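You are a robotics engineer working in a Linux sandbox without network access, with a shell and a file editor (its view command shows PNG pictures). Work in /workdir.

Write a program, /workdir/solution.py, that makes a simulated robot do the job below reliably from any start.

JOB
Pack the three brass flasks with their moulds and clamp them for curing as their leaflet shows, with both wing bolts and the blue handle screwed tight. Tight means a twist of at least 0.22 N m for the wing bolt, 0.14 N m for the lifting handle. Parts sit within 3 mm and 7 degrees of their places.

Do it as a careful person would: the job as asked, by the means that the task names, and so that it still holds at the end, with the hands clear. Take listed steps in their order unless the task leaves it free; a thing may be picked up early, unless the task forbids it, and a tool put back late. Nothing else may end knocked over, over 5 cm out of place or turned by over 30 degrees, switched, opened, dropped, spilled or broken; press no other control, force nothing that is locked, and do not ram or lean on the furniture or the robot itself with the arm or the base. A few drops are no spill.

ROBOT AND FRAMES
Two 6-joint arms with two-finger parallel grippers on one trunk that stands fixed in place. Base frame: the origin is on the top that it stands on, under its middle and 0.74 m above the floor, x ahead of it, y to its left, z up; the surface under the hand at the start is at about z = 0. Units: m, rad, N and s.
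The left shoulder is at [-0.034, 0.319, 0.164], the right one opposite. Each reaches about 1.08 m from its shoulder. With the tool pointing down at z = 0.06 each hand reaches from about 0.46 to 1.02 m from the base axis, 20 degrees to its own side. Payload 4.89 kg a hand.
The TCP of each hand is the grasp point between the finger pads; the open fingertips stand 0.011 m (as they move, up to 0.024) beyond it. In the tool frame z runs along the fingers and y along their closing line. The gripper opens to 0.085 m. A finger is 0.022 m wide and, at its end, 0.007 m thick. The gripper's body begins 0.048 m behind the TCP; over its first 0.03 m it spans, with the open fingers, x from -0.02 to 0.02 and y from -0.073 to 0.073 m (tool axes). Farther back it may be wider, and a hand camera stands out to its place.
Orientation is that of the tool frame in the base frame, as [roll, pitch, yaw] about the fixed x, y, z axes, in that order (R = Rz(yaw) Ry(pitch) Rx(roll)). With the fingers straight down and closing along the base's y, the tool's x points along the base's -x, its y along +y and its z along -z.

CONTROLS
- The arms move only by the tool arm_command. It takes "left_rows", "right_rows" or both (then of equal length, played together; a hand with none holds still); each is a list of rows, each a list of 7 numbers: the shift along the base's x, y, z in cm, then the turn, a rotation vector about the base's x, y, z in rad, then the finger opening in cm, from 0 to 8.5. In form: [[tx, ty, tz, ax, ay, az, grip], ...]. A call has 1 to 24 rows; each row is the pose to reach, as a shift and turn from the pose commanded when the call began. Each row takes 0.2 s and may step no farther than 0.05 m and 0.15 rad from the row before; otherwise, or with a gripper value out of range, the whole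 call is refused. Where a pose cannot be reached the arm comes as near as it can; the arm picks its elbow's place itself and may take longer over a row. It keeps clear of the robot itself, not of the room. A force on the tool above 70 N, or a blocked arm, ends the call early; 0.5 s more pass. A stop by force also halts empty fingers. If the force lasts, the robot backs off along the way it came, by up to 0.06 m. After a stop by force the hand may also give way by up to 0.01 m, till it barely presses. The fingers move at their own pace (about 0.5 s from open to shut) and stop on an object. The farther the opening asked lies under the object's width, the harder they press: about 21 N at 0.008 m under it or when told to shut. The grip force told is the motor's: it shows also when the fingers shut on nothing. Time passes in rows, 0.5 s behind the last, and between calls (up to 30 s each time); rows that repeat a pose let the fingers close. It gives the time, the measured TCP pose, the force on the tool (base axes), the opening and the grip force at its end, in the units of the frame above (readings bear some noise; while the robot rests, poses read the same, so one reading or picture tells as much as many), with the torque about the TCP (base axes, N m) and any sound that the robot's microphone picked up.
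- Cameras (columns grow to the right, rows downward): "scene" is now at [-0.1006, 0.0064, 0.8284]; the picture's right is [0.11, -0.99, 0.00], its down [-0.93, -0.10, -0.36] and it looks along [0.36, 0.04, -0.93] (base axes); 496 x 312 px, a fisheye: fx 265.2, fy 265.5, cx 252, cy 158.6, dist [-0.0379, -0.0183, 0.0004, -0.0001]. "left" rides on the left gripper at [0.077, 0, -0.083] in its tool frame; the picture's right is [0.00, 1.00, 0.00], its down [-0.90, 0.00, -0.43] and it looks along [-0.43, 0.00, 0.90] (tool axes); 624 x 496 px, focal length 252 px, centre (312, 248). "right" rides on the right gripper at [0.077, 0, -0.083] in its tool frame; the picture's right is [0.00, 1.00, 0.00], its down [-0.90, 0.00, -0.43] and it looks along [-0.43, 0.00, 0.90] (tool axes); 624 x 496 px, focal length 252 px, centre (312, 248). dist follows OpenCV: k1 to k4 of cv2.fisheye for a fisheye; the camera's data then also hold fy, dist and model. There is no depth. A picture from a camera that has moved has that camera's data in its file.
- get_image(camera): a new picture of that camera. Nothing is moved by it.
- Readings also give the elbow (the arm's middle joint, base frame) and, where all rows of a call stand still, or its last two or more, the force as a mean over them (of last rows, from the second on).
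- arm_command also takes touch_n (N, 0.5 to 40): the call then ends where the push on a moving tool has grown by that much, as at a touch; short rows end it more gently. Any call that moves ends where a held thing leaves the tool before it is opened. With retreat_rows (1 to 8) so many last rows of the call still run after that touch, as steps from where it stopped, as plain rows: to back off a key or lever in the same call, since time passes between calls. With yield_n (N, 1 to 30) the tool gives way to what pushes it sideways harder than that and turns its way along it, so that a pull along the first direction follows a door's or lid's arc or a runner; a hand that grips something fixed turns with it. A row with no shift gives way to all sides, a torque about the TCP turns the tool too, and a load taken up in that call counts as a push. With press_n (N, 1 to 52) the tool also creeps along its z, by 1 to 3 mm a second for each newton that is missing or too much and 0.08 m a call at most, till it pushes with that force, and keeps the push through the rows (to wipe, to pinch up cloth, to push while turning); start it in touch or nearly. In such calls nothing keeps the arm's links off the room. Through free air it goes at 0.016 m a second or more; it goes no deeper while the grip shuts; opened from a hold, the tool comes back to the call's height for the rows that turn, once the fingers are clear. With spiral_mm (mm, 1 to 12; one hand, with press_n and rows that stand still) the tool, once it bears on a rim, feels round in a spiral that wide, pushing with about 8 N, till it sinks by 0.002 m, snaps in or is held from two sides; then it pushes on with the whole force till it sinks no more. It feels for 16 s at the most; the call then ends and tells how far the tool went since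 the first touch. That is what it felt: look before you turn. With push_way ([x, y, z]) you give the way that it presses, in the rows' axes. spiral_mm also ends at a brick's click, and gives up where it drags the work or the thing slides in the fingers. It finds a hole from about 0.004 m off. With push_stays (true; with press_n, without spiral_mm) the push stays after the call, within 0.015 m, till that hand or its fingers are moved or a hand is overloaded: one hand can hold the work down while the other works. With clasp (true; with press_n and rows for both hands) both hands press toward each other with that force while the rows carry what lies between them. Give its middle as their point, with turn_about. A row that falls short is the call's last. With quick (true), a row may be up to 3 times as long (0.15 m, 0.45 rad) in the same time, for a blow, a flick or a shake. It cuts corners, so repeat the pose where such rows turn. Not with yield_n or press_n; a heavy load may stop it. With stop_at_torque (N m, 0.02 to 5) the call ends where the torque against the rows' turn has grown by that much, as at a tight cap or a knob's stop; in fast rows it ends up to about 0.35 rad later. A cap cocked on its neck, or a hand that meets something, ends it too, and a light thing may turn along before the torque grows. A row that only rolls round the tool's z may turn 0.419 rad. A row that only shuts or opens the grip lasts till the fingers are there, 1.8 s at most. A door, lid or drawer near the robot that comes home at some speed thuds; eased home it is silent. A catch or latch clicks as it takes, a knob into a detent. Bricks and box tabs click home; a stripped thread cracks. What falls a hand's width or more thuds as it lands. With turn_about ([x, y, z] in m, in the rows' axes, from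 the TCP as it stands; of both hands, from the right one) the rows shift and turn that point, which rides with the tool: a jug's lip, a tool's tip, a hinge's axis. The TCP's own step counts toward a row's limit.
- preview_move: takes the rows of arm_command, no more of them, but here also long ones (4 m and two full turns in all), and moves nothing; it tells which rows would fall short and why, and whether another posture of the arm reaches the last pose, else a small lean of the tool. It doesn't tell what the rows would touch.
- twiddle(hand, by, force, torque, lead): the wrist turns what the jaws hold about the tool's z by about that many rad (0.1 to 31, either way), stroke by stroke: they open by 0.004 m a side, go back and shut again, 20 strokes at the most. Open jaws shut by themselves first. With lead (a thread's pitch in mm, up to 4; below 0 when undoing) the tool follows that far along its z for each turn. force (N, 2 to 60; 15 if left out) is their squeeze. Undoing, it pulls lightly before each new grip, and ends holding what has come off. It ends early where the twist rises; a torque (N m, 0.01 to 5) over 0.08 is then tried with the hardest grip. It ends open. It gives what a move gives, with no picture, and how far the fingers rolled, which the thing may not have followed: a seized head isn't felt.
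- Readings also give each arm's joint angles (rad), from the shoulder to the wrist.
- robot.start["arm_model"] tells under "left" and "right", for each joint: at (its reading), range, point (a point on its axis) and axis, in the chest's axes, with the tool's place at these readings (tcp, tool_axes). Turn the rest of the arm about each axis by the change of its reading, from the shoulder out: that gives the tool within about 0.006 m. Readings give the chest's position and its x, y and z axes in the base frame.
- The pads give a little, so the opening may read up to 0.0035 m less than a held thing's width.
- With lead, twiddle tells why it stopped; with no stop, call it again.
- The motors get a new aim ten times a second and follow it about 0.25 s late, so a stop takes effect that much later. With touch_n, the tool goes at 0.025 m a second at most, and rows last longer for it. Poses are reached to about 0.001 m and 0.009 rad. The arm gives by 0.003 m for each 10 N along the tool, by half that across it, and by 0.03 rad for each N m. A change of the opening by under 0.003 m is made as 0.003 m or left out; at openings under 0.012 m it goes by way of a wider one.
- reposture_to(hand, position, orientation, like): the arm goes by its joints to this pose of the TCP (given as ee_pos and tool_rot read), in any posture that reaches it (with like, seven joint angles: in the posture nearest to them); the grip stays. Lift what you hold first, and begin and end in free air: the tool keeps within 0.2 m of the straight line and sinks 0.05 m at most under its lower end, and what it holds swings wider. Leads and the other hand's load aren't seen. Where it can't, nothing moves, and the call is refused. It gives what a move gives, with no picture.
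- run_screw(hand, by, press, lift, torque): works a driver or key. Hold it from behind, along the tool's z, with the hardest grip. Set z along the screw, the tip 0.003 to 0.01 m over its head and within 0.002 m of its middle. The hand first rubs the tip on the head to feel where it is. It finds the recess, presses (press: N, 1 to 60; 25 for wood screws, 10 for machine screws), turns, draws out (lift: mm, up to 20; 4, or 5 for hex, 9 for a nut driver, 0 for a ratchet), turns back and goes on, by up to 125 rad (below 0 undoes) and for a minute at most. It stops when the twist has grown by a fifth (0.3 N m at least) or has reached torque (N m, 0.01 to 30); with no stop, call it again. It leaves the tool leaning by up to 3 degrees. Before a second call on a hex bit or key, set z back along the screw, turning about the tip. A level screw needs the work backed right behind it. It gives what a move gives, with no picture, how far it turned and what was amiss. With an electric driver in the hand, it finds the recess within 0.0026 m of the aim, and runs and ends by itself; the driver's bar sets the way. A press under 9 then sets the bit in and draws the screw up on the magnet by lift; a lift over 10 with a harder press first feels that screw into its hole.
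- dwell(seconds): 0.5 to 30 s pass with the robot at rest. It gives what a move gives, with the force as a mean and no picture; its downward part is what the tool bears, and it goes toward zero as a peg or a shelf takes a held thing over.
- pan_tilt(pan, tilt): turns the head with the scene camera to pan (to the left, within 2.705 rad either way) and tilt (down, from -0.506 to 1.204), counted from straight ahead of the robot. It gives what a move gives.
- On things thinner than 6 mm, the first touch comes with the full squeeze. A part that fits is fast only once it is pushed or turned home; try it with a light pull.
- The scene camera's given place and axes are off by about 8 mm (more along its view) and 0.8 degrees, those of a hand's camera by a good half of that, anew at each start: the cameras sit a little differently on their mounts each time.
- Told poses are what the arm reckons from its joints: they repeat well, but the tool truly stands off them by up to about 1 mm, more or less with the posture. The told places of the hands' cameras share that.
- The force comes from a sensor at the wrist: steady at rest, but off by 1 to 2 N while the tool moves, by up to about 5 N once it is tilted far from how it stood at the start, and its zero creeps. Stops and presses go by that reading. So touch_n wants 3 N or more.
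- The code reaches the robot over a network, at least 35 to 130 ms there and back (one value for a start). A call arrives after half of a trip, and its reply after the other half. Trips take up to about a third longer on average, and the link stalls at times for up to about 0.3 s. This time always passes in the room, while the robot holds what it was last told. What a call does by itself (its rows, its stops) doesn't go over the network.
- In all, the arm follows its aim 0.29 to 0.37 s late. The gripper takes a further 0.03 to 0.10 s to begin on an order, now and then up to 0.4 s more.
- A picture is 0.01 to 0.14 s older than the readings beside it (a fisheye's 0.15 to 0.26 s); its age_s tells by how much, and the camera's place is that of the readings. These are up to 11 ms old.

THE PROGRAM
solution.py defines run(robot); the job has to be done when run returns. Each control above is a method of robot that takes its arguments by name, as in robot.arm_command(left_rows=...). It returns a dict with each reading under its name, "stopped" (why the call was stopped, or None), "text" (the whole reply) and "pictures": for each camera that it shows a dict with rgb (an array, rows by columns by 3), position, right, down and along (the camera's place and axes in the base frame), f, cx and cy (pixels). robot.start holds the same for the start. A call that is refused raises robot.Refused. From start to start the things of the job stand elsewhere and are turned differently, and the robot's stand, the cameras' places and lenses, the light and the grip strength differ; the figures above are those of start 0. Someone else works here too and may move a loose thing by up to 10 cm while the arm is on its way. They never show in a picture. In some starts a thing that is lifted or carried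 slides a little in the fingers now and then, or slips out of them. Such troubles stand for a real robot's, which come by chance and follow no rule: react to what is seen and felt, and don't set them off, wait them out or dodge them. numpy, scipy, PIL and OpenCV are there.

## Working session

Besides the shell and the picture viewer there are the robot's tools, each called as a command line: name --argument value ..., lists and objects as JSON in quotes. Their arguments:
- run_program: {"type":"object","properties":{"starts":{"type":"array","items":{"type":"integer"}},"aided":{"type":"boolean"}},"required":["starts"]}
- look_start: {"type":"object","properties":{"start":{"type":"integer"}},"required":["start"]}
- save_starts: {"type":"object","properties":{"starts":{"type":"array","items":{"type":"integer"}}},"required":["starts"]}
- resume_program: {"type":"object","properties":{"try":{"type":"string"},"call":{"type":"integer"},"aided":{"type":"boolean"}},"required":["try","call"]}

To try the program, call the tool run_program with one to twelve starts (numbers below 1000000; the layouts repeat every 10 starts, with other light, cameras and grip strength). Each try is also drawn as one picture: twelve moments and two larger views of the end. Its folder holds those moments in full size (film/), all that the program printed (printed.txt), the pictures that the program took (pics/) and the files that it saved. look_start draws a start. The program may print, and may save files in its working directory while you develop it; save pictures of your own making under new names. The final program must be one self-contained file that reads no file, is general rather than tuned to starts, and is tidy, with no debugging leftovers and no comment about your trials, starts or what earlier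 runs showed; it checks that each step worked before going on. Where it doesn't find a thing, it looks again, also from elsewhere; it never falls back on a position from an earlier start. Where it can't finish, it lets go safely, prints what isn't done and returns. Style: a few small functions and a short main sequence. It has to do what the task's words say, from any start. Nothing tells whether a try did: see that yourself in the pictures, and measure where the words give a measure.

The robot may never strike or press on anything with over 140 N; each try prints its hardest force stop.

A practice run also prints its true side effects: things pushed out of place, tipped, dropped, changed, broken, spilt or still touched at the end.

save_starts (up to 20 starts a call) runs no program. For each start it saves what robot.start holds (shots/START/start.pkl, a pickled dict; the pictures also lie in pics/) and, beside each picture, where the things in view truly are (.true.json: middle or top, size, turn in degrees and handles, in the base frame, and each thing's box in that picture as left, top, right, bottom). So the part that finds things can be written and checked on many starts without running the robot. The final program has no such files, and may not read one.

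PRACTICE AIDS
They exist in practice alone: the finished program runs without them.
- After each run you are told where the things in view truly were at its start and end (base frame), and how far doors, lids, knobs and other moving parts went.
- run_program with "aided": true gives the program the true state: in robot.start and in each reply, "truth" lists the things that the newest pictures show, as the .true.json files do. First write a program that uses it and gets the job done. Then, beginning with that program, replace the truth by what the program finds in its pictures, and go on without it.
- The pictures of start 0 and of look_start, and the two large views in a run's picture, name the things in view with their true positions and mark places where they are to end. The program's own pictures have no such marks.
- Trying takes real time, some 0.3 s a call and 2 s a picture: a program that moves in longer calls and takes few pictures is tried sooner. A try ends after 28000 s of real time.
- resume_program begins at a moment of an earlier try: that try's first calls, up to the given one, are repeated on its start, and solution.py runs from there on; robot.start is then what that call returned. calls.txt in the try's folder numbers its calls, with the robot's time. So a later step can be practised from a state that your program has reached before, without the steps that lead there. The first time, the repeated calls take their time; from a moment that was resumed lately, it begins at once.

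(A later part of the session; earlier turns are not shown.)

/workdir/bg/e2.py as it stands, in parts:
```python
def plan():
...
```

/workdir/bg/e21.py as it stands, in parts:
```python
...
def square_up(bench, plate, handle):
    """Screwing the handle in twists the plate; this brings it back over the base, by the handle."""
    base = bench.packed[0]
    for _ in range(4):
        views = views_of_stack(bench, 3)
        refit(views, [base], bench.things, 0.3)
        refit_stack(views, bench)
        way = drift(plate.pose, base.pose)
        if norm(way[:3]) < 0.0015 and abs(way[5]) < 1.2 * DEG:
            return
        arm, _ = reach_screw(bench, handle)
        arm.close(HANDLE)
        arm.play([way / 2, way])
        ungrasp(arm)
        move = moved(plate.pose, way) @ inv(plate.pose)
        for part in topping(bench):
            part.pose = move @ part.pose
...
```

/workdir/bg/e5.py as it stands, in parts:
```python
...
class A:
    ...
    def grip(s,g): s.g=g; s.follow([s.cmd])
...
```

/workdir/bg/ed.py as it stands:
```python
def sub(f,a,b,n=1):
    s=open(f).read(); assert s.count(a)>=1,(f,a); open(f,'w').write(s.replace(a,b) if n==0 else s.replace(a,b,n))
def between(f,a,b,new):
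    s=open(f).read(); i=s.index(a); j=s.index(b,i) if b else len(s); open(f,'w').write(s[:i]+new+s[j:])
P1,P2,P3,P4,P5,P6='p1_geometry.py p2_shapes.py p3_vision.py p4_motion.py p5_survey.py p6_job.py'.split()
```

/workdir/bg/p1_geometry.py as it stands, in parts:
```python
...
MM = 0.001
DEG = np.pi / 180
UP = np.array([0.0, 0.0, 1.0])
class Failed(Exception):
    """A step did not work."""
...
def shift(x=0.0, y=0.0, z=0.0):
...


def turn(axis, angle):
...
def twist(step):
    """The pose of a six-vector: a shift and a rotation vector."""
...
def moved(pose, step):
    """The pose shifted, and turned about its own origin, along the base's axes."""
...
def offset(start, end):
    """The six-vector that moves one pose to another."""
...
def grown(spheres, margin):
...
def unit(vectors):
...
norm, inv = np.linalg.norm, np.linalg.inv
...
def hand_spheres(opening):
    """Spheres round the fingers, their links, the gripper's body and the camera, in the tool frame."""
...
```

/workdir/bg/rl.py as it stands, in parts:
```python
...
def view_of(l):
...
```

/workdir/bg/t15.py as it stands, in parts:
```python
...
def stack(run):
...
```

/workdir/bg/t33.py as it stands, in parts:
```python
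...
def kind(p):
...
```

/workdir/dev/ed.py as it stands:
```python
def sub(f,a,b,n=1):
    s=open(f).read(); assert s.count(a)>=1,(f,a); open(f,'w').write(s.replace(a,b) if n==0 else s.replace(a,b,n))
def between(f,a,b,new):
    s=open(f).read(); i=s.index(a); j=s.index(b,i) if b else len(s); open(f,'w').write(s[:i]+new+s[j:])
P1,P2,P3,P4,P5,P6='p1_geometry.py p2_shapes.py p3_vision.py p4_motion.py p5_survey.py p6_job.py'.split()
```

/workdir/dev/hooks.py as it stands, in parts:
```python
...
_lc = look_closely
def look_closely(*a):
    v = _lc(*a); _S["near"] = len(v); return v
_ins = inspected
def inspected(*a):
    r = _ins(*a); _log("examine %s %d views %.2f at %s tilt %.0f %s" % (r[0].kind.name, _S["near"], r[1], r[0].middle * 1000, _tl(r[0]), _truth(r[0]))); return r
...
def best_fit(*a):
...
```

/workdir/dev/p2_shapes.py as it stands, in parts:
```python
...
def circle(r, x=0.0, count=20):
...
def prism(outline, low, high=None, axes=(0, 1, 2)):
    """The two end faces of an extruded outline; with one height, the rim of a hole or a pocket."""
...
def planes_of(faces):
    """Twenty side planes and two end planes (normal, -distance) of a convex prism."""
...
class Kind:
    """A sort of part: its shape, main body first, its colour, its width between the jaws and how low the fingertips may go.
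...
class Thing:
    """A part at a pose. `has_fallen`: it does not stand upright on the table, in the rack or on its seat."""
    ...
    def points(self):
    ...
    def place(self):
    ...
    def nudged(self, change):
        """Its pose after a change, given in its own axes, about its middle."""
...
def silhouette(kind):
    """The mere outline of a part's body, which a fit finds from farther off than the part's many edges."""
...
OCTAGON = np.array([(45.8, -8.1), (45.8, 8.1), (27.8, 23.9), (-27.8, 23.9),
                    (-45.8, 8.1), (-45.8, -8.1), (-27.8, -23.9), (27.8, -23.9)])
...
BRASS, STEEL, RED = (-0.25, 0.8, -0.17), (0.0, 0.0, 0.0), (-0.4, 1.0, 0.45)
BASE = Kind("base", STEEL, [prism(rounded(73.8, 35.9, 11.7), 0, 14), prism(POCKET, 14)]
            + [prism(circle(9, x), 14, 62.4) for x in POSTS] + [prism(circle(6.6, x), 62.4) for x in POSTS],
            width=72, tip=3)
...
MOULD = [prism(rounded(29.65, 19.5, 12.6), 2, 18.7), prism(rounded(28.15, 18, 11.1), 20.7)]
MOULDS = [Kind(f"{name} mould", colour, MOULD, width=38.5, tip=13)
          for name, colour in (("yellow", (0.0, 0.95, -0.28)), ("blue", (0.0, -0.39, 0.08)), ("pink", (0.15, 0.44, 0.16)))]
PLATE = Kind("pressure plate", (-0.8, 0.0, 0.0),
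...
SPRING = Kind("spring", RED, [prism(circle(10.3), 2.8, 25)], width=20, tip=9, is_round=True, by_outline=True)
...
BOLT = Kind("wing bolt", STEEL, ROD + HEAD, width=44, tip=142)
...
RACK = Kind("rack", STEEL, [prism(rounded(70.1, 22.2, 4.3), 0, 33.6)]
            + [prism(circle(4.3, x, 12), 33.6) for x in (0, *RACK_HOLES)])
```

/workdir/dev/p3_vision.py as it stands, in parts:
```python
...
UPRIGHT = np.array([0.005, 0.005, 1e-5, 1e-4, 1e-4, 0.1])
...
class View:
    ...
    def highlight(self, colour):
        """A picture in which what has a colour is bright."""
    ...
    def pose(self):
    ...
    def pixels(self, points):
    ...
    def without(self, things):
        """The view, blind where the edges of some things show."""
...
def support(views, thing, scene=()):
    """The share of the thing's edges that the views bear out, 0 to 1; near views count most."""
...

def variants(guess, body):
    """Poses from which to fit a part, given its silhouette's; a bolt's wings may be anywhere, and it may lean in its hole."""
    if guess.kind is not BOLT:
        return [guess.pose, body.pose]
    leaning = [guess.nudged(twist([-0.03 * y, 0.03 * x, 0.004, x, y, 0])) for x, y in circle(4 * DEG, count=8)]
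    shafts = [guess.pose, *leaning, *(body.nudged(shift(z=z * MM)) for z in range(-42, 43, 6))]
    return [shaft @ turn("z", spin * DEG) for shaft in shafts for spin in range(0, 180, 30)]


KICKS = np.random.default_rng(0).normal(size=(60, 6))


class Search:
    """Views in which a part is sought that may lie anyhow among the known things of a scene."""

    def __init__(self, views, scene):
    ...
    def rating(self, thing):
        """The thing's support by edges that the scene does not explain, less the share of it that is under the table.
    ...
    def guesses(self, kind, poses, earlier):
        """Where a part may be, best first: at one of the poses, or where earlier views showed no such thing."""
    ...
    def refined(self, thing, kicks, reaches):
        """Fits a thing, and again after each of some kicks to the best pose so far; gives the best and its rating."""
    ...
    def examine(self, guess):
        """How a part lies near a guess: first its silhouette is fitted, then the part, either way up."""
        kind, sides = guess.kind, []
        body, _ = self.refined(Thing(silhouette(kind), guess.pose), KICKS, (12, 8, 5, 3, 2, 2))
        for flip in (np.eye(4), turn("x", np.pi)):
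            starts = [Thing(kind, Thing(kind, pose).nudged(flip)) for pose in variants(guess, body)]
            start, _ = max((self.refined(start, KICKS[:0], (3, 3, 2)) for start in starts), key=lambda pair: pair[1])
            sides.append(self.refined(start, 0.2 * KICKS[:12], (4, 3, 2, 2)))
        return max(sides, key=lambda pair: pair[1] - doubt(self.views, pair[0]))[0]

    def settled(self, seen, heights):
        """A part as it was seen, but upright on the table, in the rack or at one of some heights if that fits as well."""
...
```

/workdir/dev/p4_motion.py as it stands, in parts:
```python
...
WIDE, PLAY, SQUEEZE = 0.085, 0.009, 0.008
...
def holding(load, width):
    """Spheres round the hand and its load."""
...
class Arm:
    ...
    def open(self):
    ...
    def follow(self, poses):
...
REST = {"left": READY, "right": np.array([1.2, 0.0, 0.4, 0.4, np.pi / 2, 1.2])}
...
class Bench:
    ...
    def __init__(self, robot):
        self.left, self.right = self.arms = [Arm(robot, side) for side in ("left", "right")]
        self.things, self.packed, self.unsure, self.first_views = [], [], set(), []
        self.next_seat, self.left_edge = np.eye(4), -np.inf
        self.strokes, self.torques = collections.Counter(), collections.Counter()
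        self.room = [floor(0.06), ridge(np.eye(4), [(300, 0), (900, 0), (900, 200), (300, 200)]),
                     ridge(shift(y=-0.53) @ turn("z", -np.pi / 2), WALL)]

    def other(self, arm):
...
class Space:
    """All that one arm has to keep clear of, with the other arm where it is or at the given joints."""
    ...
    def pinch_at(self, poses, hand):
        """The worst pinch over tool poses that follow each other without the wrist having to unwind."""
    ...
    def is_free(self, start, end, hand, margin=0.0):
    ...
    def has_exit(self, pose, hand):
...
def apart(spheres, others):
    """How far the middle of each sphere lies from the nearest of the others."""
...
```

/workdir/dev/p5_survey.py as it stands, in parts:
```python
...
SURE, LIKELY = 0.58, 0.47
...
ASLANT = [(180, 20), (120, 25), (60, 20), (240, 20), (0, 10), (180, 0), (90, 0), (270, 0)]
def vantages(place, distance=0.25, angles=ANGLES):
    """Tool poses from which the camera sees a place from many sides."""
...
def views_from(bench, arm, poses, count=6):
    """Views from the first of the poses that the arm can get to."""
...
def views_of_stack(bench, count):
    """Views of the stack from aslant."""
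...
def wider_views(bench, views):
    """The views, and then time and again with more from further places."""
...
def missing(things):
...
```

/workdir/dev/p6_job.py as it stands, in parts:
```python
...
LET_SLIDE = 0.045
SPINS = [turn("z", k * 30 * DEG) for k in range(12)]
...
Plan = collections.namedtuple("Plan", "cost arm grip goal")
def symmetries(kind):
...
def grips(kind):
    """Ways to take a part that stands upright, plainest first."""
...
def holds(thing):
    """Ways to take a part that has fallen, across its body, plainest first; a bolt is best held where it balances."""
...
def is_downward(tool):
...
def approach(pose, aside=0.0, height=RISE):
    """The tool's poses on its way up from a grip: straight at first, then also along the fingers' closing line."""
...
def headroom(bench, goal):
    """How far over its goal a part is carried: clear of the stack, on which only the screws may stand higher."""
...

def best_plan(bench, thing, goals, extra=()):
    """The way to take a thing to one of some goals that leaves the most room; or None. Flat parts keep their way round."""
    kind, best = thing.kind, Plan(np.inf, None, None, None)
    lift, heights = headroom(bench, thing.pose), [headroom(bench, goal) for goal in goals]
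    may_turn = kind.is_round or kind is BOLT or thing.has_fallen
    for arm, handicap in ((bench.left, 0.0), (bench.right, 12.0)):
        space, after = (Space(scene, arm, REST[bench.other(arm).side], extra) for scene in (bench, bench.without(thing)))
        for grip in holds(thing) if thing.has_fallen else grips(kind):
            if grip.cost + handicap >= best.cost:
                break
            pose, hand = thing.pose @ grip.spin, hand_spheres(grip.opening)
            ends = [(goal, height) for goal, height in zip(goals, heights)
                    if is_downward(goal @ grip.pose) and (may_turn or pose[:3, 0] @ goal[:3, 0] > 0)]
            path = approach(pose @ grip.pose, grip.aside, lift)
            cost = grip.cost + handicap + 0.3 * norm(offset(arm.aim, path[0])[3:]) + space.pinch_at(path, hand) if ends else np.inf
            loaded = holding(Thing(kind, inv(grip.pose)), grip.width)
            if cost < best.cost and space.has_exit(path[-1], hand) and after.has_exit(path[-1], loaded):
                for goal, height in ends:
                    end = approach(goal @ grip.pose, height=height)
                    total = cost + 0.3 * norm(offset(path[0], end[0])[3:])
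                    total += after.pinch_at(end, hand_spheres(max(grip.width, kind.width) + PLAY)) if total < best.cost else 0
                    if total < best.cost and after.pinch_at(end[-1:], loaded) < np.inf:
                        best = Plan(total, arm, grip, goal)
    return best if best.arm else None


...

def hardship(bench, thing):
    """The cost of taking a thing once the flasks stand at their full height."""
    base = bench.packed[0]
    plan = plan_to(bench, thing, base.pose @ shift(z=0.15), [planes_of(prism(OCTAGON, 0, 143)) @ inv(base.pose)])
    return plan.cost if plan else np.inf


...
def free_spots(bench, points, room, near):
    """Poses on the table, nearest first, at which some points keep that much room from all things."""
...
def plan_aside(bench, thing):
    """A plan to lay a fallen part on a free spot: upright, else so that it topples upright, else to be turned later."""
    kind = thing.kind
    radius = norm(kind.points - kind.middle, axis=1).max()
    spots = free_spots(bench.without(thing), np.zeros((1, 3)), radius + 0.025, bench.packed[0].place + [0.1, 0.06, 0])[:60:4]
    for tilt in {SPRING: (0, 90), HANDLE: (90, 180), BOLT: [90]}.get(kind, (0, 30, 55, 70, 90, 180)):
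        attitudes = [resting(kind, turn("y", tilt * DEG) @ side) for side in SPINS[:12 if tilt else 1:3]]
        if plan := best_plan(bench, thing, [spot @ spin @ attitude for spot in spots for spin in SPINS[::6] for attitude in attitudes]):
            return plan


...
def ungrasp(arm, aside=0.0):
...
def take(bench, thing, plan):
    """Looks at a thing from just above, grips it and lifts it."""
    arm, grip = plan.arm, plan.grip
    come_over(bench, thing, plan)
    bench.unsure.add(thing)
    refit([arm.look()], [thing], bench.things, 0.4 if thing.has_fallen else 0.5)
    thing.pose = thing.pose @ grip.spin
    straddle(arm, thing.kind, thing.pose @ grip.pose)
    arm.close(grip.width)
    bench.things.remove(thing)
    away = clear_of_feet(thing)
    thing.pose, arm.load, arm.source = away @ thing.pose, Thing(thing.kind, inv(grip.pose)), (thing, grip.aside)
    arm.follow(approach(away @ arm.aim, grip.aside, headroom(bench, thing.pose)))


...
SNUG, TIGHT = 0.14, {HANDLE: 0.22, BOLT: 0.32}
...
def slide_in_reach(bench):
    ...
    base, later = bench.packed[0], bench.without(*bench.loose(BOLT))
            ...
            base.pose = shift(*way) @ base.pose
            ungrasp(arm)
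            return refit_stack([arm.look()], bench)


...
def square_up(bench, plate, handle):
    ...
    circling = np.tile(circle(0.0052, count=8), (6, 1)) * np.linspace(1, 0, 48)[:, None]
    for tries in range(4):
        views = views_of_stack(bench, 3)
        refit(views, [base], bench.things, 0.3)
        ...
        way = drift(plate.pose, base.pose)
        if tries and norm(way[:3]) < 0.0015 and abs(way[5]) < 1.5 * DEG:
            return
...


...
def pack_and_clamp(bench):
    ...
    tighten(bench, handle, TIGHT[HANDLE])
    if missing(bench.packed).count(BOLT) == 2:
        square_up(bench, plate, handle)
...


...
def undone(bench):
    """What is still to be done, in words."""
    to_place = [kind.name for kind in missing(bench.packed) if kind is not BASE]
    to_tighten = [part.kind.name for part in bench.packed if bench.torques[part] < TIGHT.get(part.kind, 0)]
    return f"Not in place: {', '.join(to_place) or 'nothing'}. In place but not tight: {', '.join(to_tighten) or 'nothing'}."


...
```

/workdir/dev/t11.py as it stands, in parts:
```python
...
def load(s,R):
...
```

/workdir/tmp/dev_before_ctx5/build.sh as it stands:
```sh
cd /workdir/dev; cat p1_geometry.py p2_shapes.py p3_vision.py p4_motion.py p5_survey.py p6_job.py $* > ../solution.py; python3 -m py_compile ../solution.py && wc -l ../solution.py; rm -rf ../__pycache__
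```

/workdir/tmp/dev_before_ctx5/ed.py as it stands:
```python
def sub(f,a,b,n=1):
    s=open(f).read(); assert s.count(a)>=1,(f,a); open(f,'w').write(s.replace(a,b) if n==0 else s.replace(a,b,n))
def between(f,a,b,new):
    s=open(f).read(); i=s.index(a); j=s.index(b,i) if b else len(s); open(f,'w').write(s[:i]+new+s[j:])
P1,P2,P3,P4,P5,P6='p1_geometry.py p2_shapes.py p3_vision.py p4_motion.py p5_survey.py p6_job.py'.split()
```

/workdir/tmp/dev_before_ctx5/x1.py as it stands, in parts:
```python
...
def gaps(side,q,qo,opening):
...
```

```bash
cd /workdir/dev; export OMP_NUM_THREADS=1; cat > t113.py <<'E'
from t99 import *
import lib
C=pickle.load(open('../tmp/exbolt.pkl','rb'))[int(sys.argv[1])::2]
def tl(t): return np.arccos(min(t.pose[2,2],1))/DEG
for c in C:
    V=[view_of(l) for l in c['looks']]; sc=[Thing(KINDS[n],p) for n,p in c['scene']]; t0=time.time(); S=Search(V,sc); seat=c['seat']; guess=Thing(BOLT,seat)
    body,_=S.refined(Thing(silhouette(BOLT), guess.pose), KICKS, (12, 8, 5, 3, 2, 2))
    A=[seat@shift(z=.107)@twist([0,0,.0043,x,y,0])@shift(z=-.107) for x,y in [(0,0),*circle(4.8*DEG,count=8)]]+[seat]
    B=[body.pose@shift(z=(seat[2,3]+.0043-body.place[2])/body.pose[2,2])]
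    o=[]
    for ps in (A,B):
        R=sorted((S.refined(Thing(BOLT,p@turn('z',a*DEG)),KICKS[:0],(4,3,2)) for p in ps for a in range(0,180,15)),key=lambda p:-p[1])
        F=[S.refined(t,KICKS[:12]*.2,(4,3,2,2)) for t,_ in R[:3]]
        o.append('%.2f>'%R[0][1]+'/'.join('%.2f'%f[1] for f in F)+' %s t%.1f'%(((max(F,key=lambda p:p[1])[0].place-seat[:3,3])*1000).round(1),tl(max(F,key=lambda p:p[1])[0])))
    print(c['run'][4:],c['call'],c['logged'],*o,'%.0fs'%(time.time()-t0),flush=True)
E
(timeout 560 python3 t113.py 0 > ../tmp/a0 &  timeout 560 python3 t113.py 1 > ../tmp/a1; wait); sort ../tmp/a0 ../tmp/a1
```

```text
start72 494 0.71 0.66>0.72/0.68/0.70 [ 3.1 -6.3  4.3] t4.7 0.69>0.72/0.72/0.59 [ 3.1 -6.3  4.2] t4.7 13s
start72 635 0.46 0.47>0.59/0.46/0.62 [6.  2.5 3.2] t4.9 0.51>0.59/0.45/0.44 [9.7 9.4 4.2] t7.2 14s
start72 813 0.44 0.52>0.66/0.61/0.49 [7.3 1.1 4.1] t5.1 0.42>0.44/0.37/0.39 [5.7 1.9 3.9] t3.3 14s
start72 956 0.76 0.75>0.76/0.75/0.45 [-0.2 -0.5 -0. ] t0.1 0.32>0.33/0.31/0.31 [-6.3  9.8  4.3] t8.1 14s
start74 486 0.43 0.69>0.75/0.45/0.57 [9.2 1.7 4.4] t5.8 0.40>0.46/0.50/0.48 [7.7 1.2 1. ] t3.5 14s
start74 678 0.63 0.54>0.53/0.48/0.48 [-9.3  0.7  4.7] t5.4 0.38>0.42/0.40/0.37 [6.8 0.2 5. ] t1.7 14s
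start74 746 0.52 0.72>0.75/0.74/0.60 [ 6.  -0.1  4. ] t3.9 0.43>0.43/0.41/0.41 [7.5 0.1 4.2] t7.1 15s
start74 845 0.55 0.75>0.75/0.73/0.68 [5.9 0.2 4.1] t3.8 0.69>0.75/0.75/0.48 [5.9 0.2 4.1] t3.8 14s
start74 858 0.74 0.73>0.74/0.74/0.70 [6.1 0.3 4. ] t3.8 0.46>0.59/0.61/0.44 [-4.   0.8  3.3] t0.7 15s
start74 996 0.49 0.78>0.78/0.77/0.50 [-8.5  0.4  4.5] t5.2 0.42>0.45/0.43/0.46 [-8.2  0.2  4.2] t4.8 15s
start77 601 0.48 0.53>0.73/0.62/0.48 [10.1  0.6  4.5] t6.1 0.50>0.53/0.41/0.42 [ 4.8 -8.2  4.3] t5.4 14s
start78 1048 0.54 0.72>0.72/0.65/0.47 [ 6.8 -0.7  4.3] t4.0 0.32>0.31/0.34/0.34 [11.8 -8.5  4.3] t9.7 14s
start78 1059 0.54 0.78>0.78/0.78/0.77 [ 6.7 -0.8  4.1] t3.9 0.68>0.78/0.78/0.48 [ 6.7 -0.8  4.1] t3.9 13s
start78 1150 0.53 0.72>0.72/0.69/0.68 [ 6.8 -0.6  4.4] t4.0 0.33>0.41/0.41/0.42 [ 7.4 -1.2  5.6] t5.9 14s
start78 1161 0.76 0.76>0.76/0.76/0.75 [ 7.1 -0.7  4. ] t4.0 0.61>0.75/0.76/0.50 [ 7.1 -0.7  4.1] t4.0 13s
start78 1314 0.71 0.46>0.47/0.62/0.48 [-6.7 -4.   4.4] t5.4 0.33>0.34/0.34/0.30 [-12.3   3.    4.2] t12.7 13s
start78 656 0.56 0.72>0.74/0.71/0.67 [ 7.8 -0.9  4.1] t4.7 0.68>0.74/0.48/0.72 [ 7.8 -0.9  4.1] t4.8 13s
start78 748 0.55 0.74>0.75/0.73/0.46 [ 6.9 -0.9  4.5] t4.5 0.21>0.21/0.22/0.22 [37.3 -7.3 10.5] t49.5 14s
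start78 759 0.49 0.72>0.73/0.71/0.47 [ 7.1 -0.8  4.3] t4.5 0.39>0.46/0.44/0.43 [ 7.1 -1.   4.2] t4.7 13s
start78 845 0.55 0.72>0.73/0.68/0.48 [ 7.  -0.7  4.3] t4.5 0.42>0.46/0.45/0.44 [ 6.3 -0.6  4.3] t3.2 14s
start78 857 0.48 0.72>0.73/0.71/0.49 [ 7.  -1.   4.1] t4.5 0.39>0.48/0.39/0.37 [11.6 -8.2  4.9] t7.2 13s
start78 939 0.55 0.73>0.74/0.74/0.71 [ 6.8 -0.8  4.4] t4.6 0.51>0.69/0.52/0.44 [ 6.7 -0.8  4.3] t4.5 13s
start78 950 0.49 0.68>0.76/0.74/0.50 [ 6.7 -0.7  4.2] t4.6 0.43>0.55/0.43/0.39 [ -7.6 -13.7   4.3] t5.9 13s
start79 569 0.66 0.60>0.66/0.57/0.41 [-6.6  2.3  4.5] t4.9 0.29>0.38/0.35/0.33 [ 0.3 -7.5  7.5] t2.1 13s
start79 782 0.57 0.39>0.45/0.46/0.42 [ 7.8 -0.7  4.7] t5.3 0.31>0.33/0.32/0.36 [ 1.4 14.7  2.7] t7.2 13s
```

```bash
cd /workdir/dev; cat > e54.py <<'E'
from ed import *
between(P3,'def variants(','KICKS =','''def variants(guess, body):
    """Poses from which to fit a part, given its silhouette's.

    A bolt's wings may be anywhere along it and turned any way, and it may lean on the rim of its post.
    """
    if guess.kind is not BOLT:
        return [guess.pose, body.pose]
    leans = [(0, 0), *circle(4.8 * DEG, count=8)]
    standing_up = [guess.pose, *(guess.nudged(twist([-0.042 * y, 0.042 * x, 0.0043, x, y, 0])) for x, y in leans)]
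    lying = [body.nudged(shift(z=z * MM)) for z in range(-42, 43, 6)]
    return [shaft @ turn("z", spin * DEG) for shafts, step in ((standing_up, 15), (lying, 30))
            for shaft in shafts for spin in range(0, 180, step)]


''')
sub(P3,'''            start, _ = max((self.refined(start, KICKS[:0], (3, 3, 2)) for start in starts), key=lambda pair: pair[1])
            sides.append(self.refined(start, 0.2 * KICKS[:12], (4, 3, 2, 2)))
''','''            rated = sorted((self.refined(start, KICKS[:0], (4, 3, 2)) for start in starts), key=lambda pair: -pair[1])
            sides += [self.refined(start, 0.2 * KICKS[:12], (4, 3, 2, 2)) for start, _ in rated[:3]]
''')
between(P5,'def look_closely(','def inspected(','''def envelope(thing):
    """A solid round a thing, however it may be turned about its own axis."""
    x, y, z = thing.kind.points.T / MM
    return planes_of(prism(circle(np.hypot(x, y).max()), 0, z.max())) @ inv(thing.pose)


def look_closely(bench, guess, suspects):
    """Near views from several sides of something that may be there, clear of the other places where it may be."""
    scene, views = copy.copy(bench), []
    scene.things, scene.room = [*bench.things, guess], [*bench.room, *map(envelope, suspects)]
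    poses = [pose for distance in (0.22, 0.28) for pose in vantages(guess.middle, distance, ASLANT)]
    for arm in bench.arms:
        with contextlib.suppress(NoWay):
            views += views_from(scene, arm, poses, 4 - len(views)) if len(views) < 3 else []
    return views


''')
between(P5,'def inspected(',None,'''def inspected(bench, guess, suspects, heights):
    """A part as near views show it to lie where it is guessed, and how surely. What has fallen was not there before."""
    if len(views := look_closely(bench, guess, suspects)) < 2:
        return guess, 0.0
    search = Search(views, bench.things)
    seen = search.examine(guess)
    thing = search.settled(seen, heights)
    score = max(search.rating(seen), search.rating(thing))
    return thing, 0.0 if thing.has_fallen and score < support(bench.first_views, thing) + 0.13 else score


def find_again(bench, thing, views):
    """Finds a part that fell or was moved: at the likeliest place, else where it was or should go, else farther afield."""
    others, poses, tried, found = bench.without(thing), [thing.pose, bench.next_seat], [], {}
    usual = [Thing(thing.kind, pose) for pose in poses]
    heights = [pose[2, 3] for pose in poses[int(thing.has_fallen):]]
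    for more_views in wider_views(bench, views):
        likely = [guess for guess in Search(more_views, others.things).guesses(thing.kind, poses, bench.first_views)
                  if all((solid @ np.r_[guess.middle, 1]).max() > 0 for solid in bench.room[1:-1])]
        for guess in [*likely[:1], *usual, *likely[1:4]]:
            if max(found.values(), default=0) < SURE and all(norm(guess.middle - place) > 0.015 for place in tried):
                tried.append(guess.middle)
                suspects = [*usual, *(seen for seen in found if found[seen] > LIKELY)]
                found.update([inspected(others, guess, suspects, heights)])
        if max(found.values(), default=0) > LIKELY:
            return max(found, key=found.get)
    raise Failed(f"the {thing.kind.name} is not to be found")
''')
sub(P6,'''    """Looks at a thing from just above, grips it and lifts it."""''','''    """Looks at a thing from just above, grips it and lifts it; what leans in a hole is drawn out along its axis."""''')
sub(P6,'''    arm.follow(approach(away @ arm.aim, grip.aside, headroom(bench, thing.pose)))
''','''    path = approach(away @ arm.aim, grip.aside, headroom(bench, thing.pose))
    lean = thing.pose[:2, 2] * (not thing.has_fallen)
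    arm.follow([shift(*lean * (pose - path[0])[2, 3]) @ pose for pose in path])
''')
sub(P6,'''    for tries in range(4):
        views = views_of_stack(bench, 3)''','''    for _ in range(4):
        views = views_of_stack(bench, 3)''')
sub(P6,'''        if tries and norm(way[:3])''','''        if bench.is_settled and norm(way[:3])''')
sub(P6,'''        ungrasp(arm)
        move = moved(plate.pose, way) @ inv(plate.pose)''','''        ungrasp(arm)
        bench.is_settled, move = True, moved(plate.pose, way) @ inv(plate.pose)''')
sub(P6,'''    if missing(bench.packed).count(BOLT) == 2:''','''    if not any(thing.kind is BOLT and thing.place[2] > 0.04 for thing in bench.things):''')
sub(P4,'''        self.next_seat, self.left_edge = np.eye(4), -np.inf''','''        self.next_seat, self.left_edge, self.is_settled = np.eye(4), -np.inf, False''')
E
python3 e54.py; export OMP_NUM_THREADS=1; cat > t113.py <<'E'
from t99 import *
C=pickle.load(open('../tmp/exbolt.pkl','rb'))[int(sys.argv[1])::2]
def tl(t): return np.arccos(min(t.pose[2,2],1))/DEG
for c in C:
    V=[view_of(l) for l in c['looks']]; sc=[Thing(KINDS[n],p) for n,p in c['scene']]; t0=time.time(); S=Search(V,sc); seat=c['seat']
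    t=S.examine(Thing(BOLT,seat)); u=S.settled(t,[.058])
    print(c['run'][4:],c['call'],c['logged'],'%.2f %.2f'%(S.rating(t),S.rating(u)),((u.place-seat[:3,3])*1000).round(1),'tilt %.1f'%tl(u),u.has_fallen,'%.0fs'%(time.time()-t0),flush=True)
E
(timeout 570 python3 t113.py 0 > ../tmp/a0 &  timeout 570 python3 t113.py 1 > ../tmp/a1; wait); sort ../tmp/a0 ../tmp/a1
```

```text
start72 494 0.71 0.72 0.72 [ 3.1 -6.4  4.2] tilt 4.7 False 23s
start72 635 0.46 0.60 0.70 [6.1 2.3 3.7] tilt 5.0 False 24s
start72 813 0.44 0.67 0.70 [6.5 2.3 4. ] tilt 5.0 False 24s
start72 956 0.76 0.76 0.75 [-0.1 -0.5 -0. ] tilt 0.1 False 25s
start74 486 0.43 0.75 0.75 [9.2 1.8 4.4] tilt 5.8 False 25s
start74 678 0.63 0.53 0.56 [-6.  -0.8  4.3] tilt 4.2 False 24s
start74 746 0.52 0.75 0.74 [ 6.  -0.1  3.9] tilt 3.9 False 24s
start74 845 0.55 0.75 0.75 [5.9 0.2 4.1] tilt 3.8 False 25s
start74 858 0.74 0.74 0.74 [6.1 0.3 4. ] tilt 3.8 False 25s
start74 996 0.49 0.78 0.78 [-8.5  0.4  4.5] tilt 5.2 False 25s
start77 601 0.48 0.73 0.72 [10.1  0.7  4.4] tilt 6.2 False 25s
start78 1048 0.54 0.72 0.72 [ 6.7 -0.7  4.3] tilt 4.0 False 25s
start78 1059 0.54 0.78 0.78 [ 6.6 -0.8  4.1] tilt 3.9 False 24s
start78 1150 0.53 0.72 0.72 [ 6.8 -0.6  4.4] tilt 4.0 False 25s
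start78 1161 0.76 0.76 0.76 [ 7.  -0.7  4. ] tilt 4.0 False 24s
start78 1314 0.71 0.60 0.71 [-6.7 -4.2  4.5] tilt 5.7 False 25s
start78 656 0.56 0.74 0.74 [ 7.8 -0.9  4.1] tilt 4.7 False 24s
start78 748 0.55 0.75 0.75 [ 6.9 -0.9  4.5] tilt 4.5 False 25s
start78 759 0.49 0.73 0.73 [ 7.  -0.8  4.3] tilt 4.5 False 24s
start78 845 0.55 0.73 0.73 [ 7.  -0.7  4.3] tilt 4.5 False 25s
start78 857 0.48 0.73 0.73 [ 7.  -1.   4.1] tilt 4.5 False 24s
start78 939 0.55 0.74 0.74 [ 6.8 -0.8  4.4] tilt 4.6 False 25s
start78 950 0.49 0.76 0.77 [ 6.7 -0.7  4.2] tilt 4.6 False 25s
start79 569 0.66 0.66 0.66 [-6.6  2.3  4.5] tilt 4.9 False 24s
start79 782 0.57 0.47 0.40 [6.  3.2 0.1] tilt 4.5 False 23s
```

```bash
cd /workdir/dev; export OMP_NUM_THREADS=1; (timeout 570 python3 t103.py a > ../tmp/a0 2>&1 &  timeout 570 python3 t103.py b > ../tmp/a1 2>&1; wait); cat ../tmp/a0 ../tmp/a1
```

```text
046 64 95 yellow True 0.68 -> 0.69 0.69 d0 tilt 163/163 True 4s
046 64 137 yellow True 0.49 -> 0.33 0.33 d26 tilt 178/130 True 4s
046 64 174 yellow True 0.47 -> 0.36 0.36 d19 tilt 176/135 True 4s
046 64 212 yellow True 0.52 -> 0.21 0.21 d3 tilt 178/176 True 4s
046 64 249 yellow True 0.51 -> 0.27 0.27 d12 tilt 178/167 True 4s
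046 64 286 yellow True 0.53 -> 0.42 0.42 d17 tilt 178/144 True 4s
046 64 323 yellow True 0.53 -> 0.42 0.42 d21 tilt 178/124 True 4s
046 60 136 lower  True 0.76 -> 0.78 0.78 d0 tilt 13/13 True 5s
046 60 177 lower  True 0.77 -> 0.78 0.76 d0 tilt 0/0 False 5s
046 60 256 lid True 0.76 -> 0.75 0.75 d0 tilt 1/1 False 5s
046 60 539 wing b False 0.29 -> 0.28 0.28 d9 tilt 91/85 True 24s
046 60 549 wing b False 0.27 -> 0.31 0.41 d2 tilt 3/2 False 19s
046 60 559 wing b False 0.28 -> 0.29 0.28 d47 tilt 1/2 False 25s
046 60 569 wing b False 0.25 -> 0.26 0.26 d5 tilt 35/28 True 17s
046 60 596 wing b False 0.28 -> 0.29 0.29 d5 tilt 84/87 True 18s
046 60 648 wing b False 0.29 -> 0.27 0.27 d1 tilt 92/93 True 25s
046 52 224 lower  True 0.67 -> 0.66 0.66 d0 tilt 154/154 True 6s
046 52 270 lower  True 0.74 -> 0.74 0.74 d0 tilt 90/90 True 6s
046 52 313 lower  True 0.80 -> 0.80 0.79 d0 tilt 0/0 False 6s
046 56 181 upper  True 0.66 -> 0.67 0.71 d0 tilt 1/1 False 5s
046 62 148 blue m True 0.66 -> 0.67 0.67 d0 tilt 90/90 True 4s
045 58 487 wing b False 0.29 -> 0.26 0.26 d162 tilt 93/81 True 25s
041 45 222 upper  True 0.78 -> 0.78 0.77 d0 tilt 0/0 False 5s
041 49 290 pink m True 0.72 -> 0.72 0.72 d0 tilt 163/163 True 4s
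045 52 109 upper  True 0.77 -> 0.78 0.78 d0 tilt 16/16 True 5s
045 55 77 lower  True 0.74 -> 0.74 0.72 d0 tilt 0/0 False 5s
045 55 147 upper  True 0.69 -> 0.69 0.68 d0 tilt 0/0 False 5s
045 57 230 lid True 0.65 -> 0.65 0.63 d0 tilt 1/1 False 5s
040 14 715 wing b False 0.30 -> 0.27 0.27 d181 tilt 91/90 True 24s
040 14 725 wing b False 0.54 -> 0.65 0.65 d8 tilt 11/5 False 24s
040 14 745 wing b False 0.30 -> 0.30 0.30 d0 tilt 37/30 True 18s
040 14 762 wing b False 0.33 -> 0.32 0.32 d1 tilt 62/62 True 18s
040 14 772 wing b False 0.30 -> 0.31 0.31 d11 tilt 82/85 True 17s
040 14 794 wing b False 0.30 -> 0.26 0.26 d8 tilt 89/91 True 25s
040 14 810 wing b False 0.33 -> 0.32 0.31 d0 tilt 10/11 False 18s
040 14 844 wing b False 0.28 -> 0.29 0.29 d36 tilt 87/88 True 25s
040 14 854 wing b True 0.35 -> 0.42 0.46 d13 tilt 5/8 False 26s
```

```bash
cd /workdir/dev; awk 'length>120{print FILENAME":"FNR": "$0}' p[1-6]_*.py
```

```text
p2_shapes.py:52:     """A sort of part: its shape, main body first, its colour, its width between the jaws and how low the fingertips may go.
p2_shapes.py:113: WING = np.array([(-8.2, 132), (8.2, 132), (21.8, 145), (21.8, 152), (19.6, 154.2), (-19.6, 154.2), (-21.8, 152), (-21.8, 145)])
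p2_shapes.py:120: LOWER = Kind("lower half", BRASS, [prism(OCTAGON, 3.1, 18.8), prism(BOSS, 0, 3.1), prism(rounded(30.8, 20.7, 13.2), 18.8)]
p2_shapes.py:129:           for name, colour in (("yellow", (0.0, 0.95, -0.28)), ("blue", (0.0, -0.39, 0.08)), ("pink", (0.15, 0.44, 0.16)))]
p3_vision.py:258:     """Finds things of the listed kinds; each place goes to the kind that fits it best. Bolts may hide the handle in some views."""
p3_vision.py:267:         if score > 0.33 and thing.kind in wanted and all(norm((thing.place - other.place)[:2]) > 0.025 for other in found):
p3_vision.py:296:     tints = [cv2.remap(view.highlight(colour), view.pixels(teeth)[None], None, cv2.INTER_LINEAR).mean() for view in views
p3_vision.py:367:         """A part as it was seen, but upright on the table, in the rack or at one of some heights if that fits as well."""
p4_motion.py:81:         """Bears down on what is gripped, by commanding the hand as far below its aim as the arm gives under that force."""
p4_motion.py:189:         gaps[:len(hand)] = np.minimum(gaps[:len(hand)], apart(hand, np.vstack([self.pedestal, grown(links[:20], 0.022)])))
p4_motion.py:229:     return (tuple(q) for q in [joints, *ways] if q is not None and (q is joints or space.is_free(joints, q, hand, margin)))
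p5_survey.py:10:     (0.12, 0.3, 90, 0), (-0.08, 0.3, 90, 0), (-0.27, 0.3, 90, 0), (-0.41, 0.28, 90, 20), (-0.26, 0.28, 170, 0), (0, 0.28, 180, 0))]
p5_survey.py:173:     """Finds a part that fell or was moved: at the likeliest place, else where it was or should go, else farther afield."""
p6_job.py:75:     """The way to take a thing to one of some goals that leaves the most room; or None. Flat parts keep their way round."""
p6_job.py:80:         space, after = (Space(scene, arm, REST[bench.other(arm).side], extra) for scene in (bench, bench.without(thing)))
p6_job.py:88:             cost = grip.cost + handicap + 0.3 * norm(offset(arm.aim, path[0])[3:]) + space.pinch_at(path, hand) if ends else np.inf
p6_job.py:94:                     total += after.pinch_at(end, hand_spheres(max(grip.width, kind.width) + PLAY)) if total < best.cost else 0
p6_job.py:101:     """A plan to bring a part to its seat. Once fallen, a flat part has none, and a bolt is let go well over its seat."""
p6_job.py:103:         return best_plan(bench, thing, [shift(z=LET_SLIDE) @ seat @ spin for spin in SPINS]) if thing.kind is BOLT else None
p6_job.py:133:     spots = free_spots(bench.without(thing), np.zeros((1, 3)), radius + 0.025, bench.packed[0].place + [0.1, 0.06, 0])[:60:4]
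p6_job.py:136:         if plan := best_plan(bench, thing, [spot @ spin @ attitude for spot in spots for spin in SPINS[::6] for attitude in attitudes]):
p6_job.py:141:     """An arm and a path that slide a part, with the shut fingers in its hollow, to where its grip costs less than a limit."""
p6_job.py:149:     for way, tilt, arm, spin in itertools.product(sorted(costs, key=costs.get), (0, 15, -15, 30, -30, 45, -45), spaces, SPINS):
p6_job.py:167:     turns = [moved(pose, np.r_[0, 0, 0, yaw * DEG * UP]) @ inv(pose) for yaw in ([0] if kind.is_round else (0, 3.5, -3.5))]
p6_job.py:271:     """Lifts a part of a kind, first one that has fallen, lies on the stack or would be hemmed in by it; gives the plan."""
p6_job.py:339:     """Measures how a bolt hangs. The other camera sees its swing from the side; the plate ties the two views together."""
p6_job.py:529:     seen, score = best_fit([view], head, [upright @ turn("z", yaw) for yaw in np.arange(0, np.pi, 15 * DEG)], UPRIGHT, [])
p6_job.py:584:     """Screwing the handle in shears the loose stack. Circling it ever closer round the base's axis settles each layer."""
p6_job.py:608:     spots = [(spot @ spin, 0.0) for spot in free_spots(bench, thing.kind.points, 0.028, thing.place) for spin in SPINS[::3]]
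p6_job.py:641:     movable = [thing for thing in bench.things if thing.kind is SPRING or thing.kind is not RACK and thing not in bench.packed]
p6_job.py:696:     return f"Not in place: {', '.join(to_place) or 'nothing'}. In place but not tight: {', '.join(to_tighten) or 'nothing'}."
```

```bash
cd /workdir/dev; mkdir -p old/e54; cp p[1-6]_*.py old/e54/; cat > e55.py <<'E'
from ed import *
sub(P2,'"""A sort of part: its shape, main body first, its colour, its width between the jaws and how low the fingertips may go.','"""A sort of part: its colour, its shape (main body first), its width in the jaws, how low the fingertips may go.')
sub(P2,'''WING = np.array([(-8.2, 132), (8.2, 132), (21.8, 145), (21.8, 152), (19.6, 154.2), (-19.6, 154.2), (-21.8, 152), (-21.8, 145)])''',
'''WING = np.array([(-8.2, 132), (8.2, 132), (21.8, 145), (21.8, 152),
                 (19.6, 154.2), (-19.6, 154.2), (-21.8, 152), (-21.8, 145)])''')
sub(P2,'''LOWER = Kind("lower half", BRASS, [prism(OCTAGON, 3.1, 18.8),''','''LOWER = Kind("lower half", BRASS,
             [prism(OCTAGON, 3.1, 18.8),''')
sub(P2,'''MOULDS = [Kind(f"{name} mould", colour, MOULD, width=38.5, tip=13)
          for name, colour in (("yellow", (0.0, 0.95, -0.28)), ("blue", (0.0, -0.39, 0.08)), ("pink", (0.15, 0.44, 0.16)))]''',
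'''MOULDS = [Kind(f"{name} mould", colour, MOULD, width=38.5, tip=13) for name, colour in (
    ("yellow", (0.0, 0.95, -0.28)), ("blue", (0.0, -0.39, 0.08)), ("pink", (0.15, 0.44, 0.16)))]''')
sub(P3,'''"""Finds things of the listed kinds; each place goes to the kind that fits it best. Bolts may hide the handle in some views."""''',
'''"""Finds things of the listed kinds; each place goes to the kind that fits it best.

    The handle is sought in each view by itself, since the bolts may hide it in some.
    """''')
sub(P3,'''        if score > 0.33 and thing.kind in wanted and all(norm((thing.place - other.place)[:2]) > 0.025 for other in found):
''','''        is_new = all(norm((thing.place - other.place)[:2]) > 0.025 for other in found)
        if score > 0.33 and thing.kind in wanted and is_new:
''')
sub(P3,'''    tints = [cv2.remap(view.highlight(colour), view.pixels(teeth)[None], None, cv2.INTER_LINEAR).mean() for view in views
             if unit(''','''    tints = [cv2.remap(view.highlight(colour), view.pixels(teeth)[None], None, cv2.INTER_LINEAR).mean()
             for view in views
             if unit(''')
sub(P3,'"""A part as it was seen, but upright on the table, in the rack or at one of some heights if that fits as well."""','"""A part as it was seen, or, if that fits as well, upright on the table, in the rack or at a given height."""')
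sub(P4,'"""Bears down on what is gripped, by commanding the hand as far below its aim as the arm gives under that force."""','"""Bears down on what is gripped: the hand is sent as far below its aim as the arm gives under that force."""')
sub(P4,'''        gaps[:len(hand)] = np.minimum(gaps[:len(hand)], apart(hand, np.vstack([self.pedestal, grown(links[:20], 0.022)])))
''','''        body = np.vstack([self.pedestal, grown(links[:20], 0.022)])
        gaps[:len(hand)] = np.minimum(gaps[:len(hand)], apart(hand, body))
''')
sub(P4,'''    return (tuple(q) for q in [joints, *ways] if q is not None and (q is joints or space.is_free(joints, q, hand, margin)))''',
'''    yield tuple(joints)
    yield from (tuple(q) for q in ways if q is not None and space.is_free(joints, q, hand, margin))''')
sub(P5,'''    (0.12, 0.3, 90, 0), (-0.08, 0.3, 90, 0), (-0.27, 0.3, 90, 0), (-0.41, 0.28, 90, 20), (-0.26, 0.28, 170, 0), (0, 0.28, 180, 0))]''',
'''    (0.12, 0.3, 90, 0), (-0.08, 0.3, 90, 0), (-0.27, 0.3, 90, 0),
    (-0.41, 0.28, 90, 20), (-0.26, 0.28, 170, 0), (0, 0.28, 180, 0))]''')
sub(P5,'"""Finds a part that fell or was moved: at the likeliest place, else where it was or should go, else farther afield."""','"""Finds a part that fell or was moved: at the likeliest place, where it was or should go, or farther afield."""')
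between(P6,'def best_plan(','def hardship(','''def effort(start, end):
    """The cost of turning the hand from one pose to another."""
    return 0.3 * norm(offset(start, end)[3:])


def best_plan(bench, thing, goals, extra=()):
    """The roomiest way to take a thing to one of some goals, or None. Flat parts keep their way round."""
    kind, best = thing.kind, Plan(np.inf, None, None, None)
    lift, heights = headroom(bench, thing.pose), [headroom(bench, goal) for goal in goals]
    may_turn = kind.is_round or kind is BOLT or thing.has_fallen
    for arm, handicap in ((bench.left, 0.0), (bench.right, 12.0)):
        parked = REST[bench.other(arm).side]
        space, after = Space(bench, arm, parked, extra), Space(bench.without(thing), arm, parked, extra)
        for grip in holds(thing) if thing.has_fallen else grips(kind):
            if grip.cost + handicap >= best.cost:
                break
            pose, hand = thing.pose @ grip.spin, hand_spheres(grip.opening)
            ends = [(goal, height) for goal, height in zip(goals, heights)
                    if is_downward(goal @ grip.pose) and (may_turn or pose[:3, 0] @ goal[:3, 0] > 0)]
            path = approach(pose @ grip.pose, grip.aside, lift)
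            cost = grip.cost + handicap + effort(arm.aim, path[0]) + space.pinch_at(path, hand) if ends else np.inf
            loaded = holding(Thing(kind, inv(grip.pose)), grip.width)
            opened = hand_spheres(max(grip.width, kind.width) + PLAY)
            if cost < best.cost and space.has_exit(path[-1], hand) and after.has_exit(path[-1], loaded):
                for goal, height in ends:
                    end = approach(goal @ grip.pose, height=height)
                    total = cost + effort(path[0], end[0])
                    total += after.pinch_at(end, opened) if total < best.cost else 0
                    if total < best.cost and after.pinch_at(end[-1:], loaded) < np.inf:
                        best = Plan(total, arm, grip, goal)
    return best if best.arm else None


def plan_to(bench, thing, seat, extra=()):
    """A plan to bring a part to its seat. Once fallen, a flat part has none, and a bolt is let go over its seat."""
    if not thing.has_fallen or thing.kind.is_round:
        return best_plan(bench, thing, [seat @ spin for spin in symmetries(thing.kind)], extra)
    if thing.kind is BOLT:
        return best_plan(bench, thing, [shift(z=LET_SLIDE) @ seat @ spin for spin in SPINS])


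''')
sub(P6,'''    kind = thing.kind
    radius = norm(kind.points - kind.middle, axis=1).max()
    spots = free_spots(bench.without(thing), np.zeros((1, 3)), radius + 0.025, bench.packed[0].place + [0.1, 0.06, 0])[:60:4]
''','''    kind, near = thing.kind, bench.packed[0].place + [0.1, 0.06, 0]
    radius = norm(kind.points - kind.middle, axis=1).max()
    spots = free_spots(bench.without(thing), np.zeros((1, 3)), radius + 0.025, near)[:60:4]
''')
sub(P6,'''        if plan := best_plan(bench, thing, [spot @ spin @ attitude for spot in spots for spin in SPINS[::6] for attitude in attitudes]):
''','''        goals = [spot @ spin @ attitude for spot, spin, attitude in itertools.product(spots, SPINS[::6], attitudes)]
        if plan := best_plan(bench, thing, goals):
''')
sub(P6,'"""An arm and a path that slide a part, with the shut fingers in its hollow, to where its grip costs less than a limit."""','"""An arm and a path that slide a part by its hollow to where its grip costs less than a limit; or None."""')
sub(P6,'''    for way, tilt, arm, spin in itertools.product(sorted(costs, key=costs.get), (0, 15, -15, 30, -30, 45, -45), spaces, SPINS):
''','''    ways, tilts = sorted(costs, key=costs.get), (0, 15, -15, 30, -30, 45, -45)
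    for way, tilt, arm, spin in itertools.product(ways, tilts, spaces, SPINS):
''')
sub(P6,'''    turns = [moved(pose, np.r_[0, 0, 0, yaw * DEG * UP]) @ inv(pose) for yaw in ([0] if kind.is_round else (0, 3.5, -3.5))]
''','''    yaws = [0] if kind.is_round else (0, 3.5, -3.5)
    turns = [moved(pose, np.r_[0, 0, 0, yaw * DEG * UP]) @ inv(pose) for yaw in yaws]
''')
sub(P6,'"""Lifts a part of a kind, first one that has fallen, lies on the stack or would be hemmed in by it; gives the plan."""','"""Lifts a part of a kind, first one that has fallen, lies on the stack or would be hemmed in; gives the plan."""')
sub(P6,'"""Measures how a bolt hangs. The other camera sees its swing from the side; the plate ties the two views together."""','"""Measures how a bolt hangs. The other camera sees its swing from the side; the plate ties the views together."""')
sub(P6,'''    seen, score = best_fit([view], head, [upright @ turn("z", yaw) for yaw in np.arange(0, np.pi, 15 * DEG)], UPRIGHT, [])
''','''    poses = [upright @ turn("z", yaw) for yaw in np.arange(0, np.pi, 15 * DEG)]
    seen, score = best_fit([view], head, poses, UPRIGHT, [])
''')
sub(P6,'''"""Screwing the handle in shears the loose stack. Circling it ever closer round the base's axis settles each layer."""''','''"""Screwing the handle in shears the loose stack. Circling it ever closer round the base's axis settles it."""''')
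sub(P6,'''    spots = [(spot @ spin, 0.0) for spot in free_spots(bench, thing.kind.points, 0.028, thing.place) for spin in SPINS[::3]]
    for pose, aside in [(thing.pose, aside), *spots]:
''','''    spots = free_spots(bench, thing.kind.points, 0.028, thing.place)
    for pose, aside in [(thing.pose, aside), *((spot @ spin, 0.0) for spot in spots for spin in SPINS[::3])]:
''')
sub(P6,'''    movable = [thing for thing in bench.things if thing.kind is SPRING or thing.kind is not RACK and thing not in bench.packed]
''','''    movable = [thing for thing in bench.things
               if thing.kind is SPRING or thing.kind is not RACK and thing not in bench.packed]
''')
sub(P6,'''    to_place = [kind.name for kind in missing(bench.packed) if kind is not BASE]
    to_tighten = [part.kind.name for part in bench.packed if bench.torques[part] < TIGHT.get(part.kind, 0)]
    return f"Not in place: {', '.join(to_place) or 'nothing'}. In place but not tight: {', '.join(to_tighten) or 'nothing'}."''',
'''    to_place = ", ".join(kind.name for kind in missing(bench.packed) if kind is not BASE)
    to_tighten = ", ".join(part.kind.name for part in bench.packed if bench.torques[part] < TIGHT.get(part.kind, 0))
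    return f"Not in place: {to_place or 'nothing'}. In place but not tight: {to_tighten or 'nothing'}."''')
E
python3 e55.py; awk 'length>120{print FILENAME":"FNR": "$0}' p[1-6]_*.py; bash build.sh; python3 lint.py; tail -22 t11.py; export OMP_NUM_THREADS=1; time timeout 550 python3 t11.py 2>&1 | cut -c1-250 | tail -30
```

```text
1890 ../solution.py
unused set()
twice []
undefined set()
long []
longest functions [(33, 'proposals'), (26, 'best_plan'), (22, 'fit'), (20, 'pack_and_clamp'), (19, 'take_one'), (18, 'square_up'), (18, 'match_edges'), (18, 'identify')]
        p=b.packed[0].place; t0=time.time(); dr(b); d=b.packed[0].place-p
        out.append(('PULL%s'%(d*1000).round() if d.any() else '')+'(%.1fs)'%(time.time()-t0))
    lib.slide_in_reach=dir_
    def st(arm,kind,angle,torque,free):
        arm.roll(angle,0); n[0]+=1; return n[0]%2==0
    lib.stroke=st
    tk=lib.take
    def take(b,t,p):
        sp=Space(b,p.arm,REST[b.other(p.arm).side]); g=p.grip; tl=np.arcsin(-g.pose[0,2]); d=(g.pose-grip_on(t.kind,tl))[:3,3]*1000; pin=sp.pinch_at(approach(t.pose@g.spin@g.pose,g.aside),hand_spheres(g.opening))
        out.append(t.kind.name[:3]+('R' if p.arm.side=='right' else '')+('%+.0f'%(tl/DEG) if abs(tl)>.01 else '')+('x%.0f'%d[0] if abs(d[0])>1 else '')+('s' if g.aside else '')+('^' if d[2]>1 else '')+('n' if g.opening<t.kind.width+.008 else '')+('(%.0f)'%pin if pin>2.5 else ''))
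        return tk(b,t,p)
    lib.take=take; tg=lib.reach_screw
    def gs(b,t): a,x=tg(b,t); out.append('turn:'+a.side[0]); return a,x
    lib.reach_screw=gs
out=[]
if __name__=='__main__':
  stub()
  for s in map(int,sys.argv[1:]):
    R=Fake(s); b=load(s,R); out.clear(); t0=time.time()
    try: lib.survey(b); lib.slide_in_reach(b); persist(b,pack_and_clamp,lib.recover); res='ok'
    except Failed as e: res='FAIL '+str(e)
    print(s,res,'t %.0f cpu %.0f'%(R.t,time.time()-t0),' '.join(out),flush=True)
real	0m0.498s
user	0m0.438s
sys	0m0.053s
```

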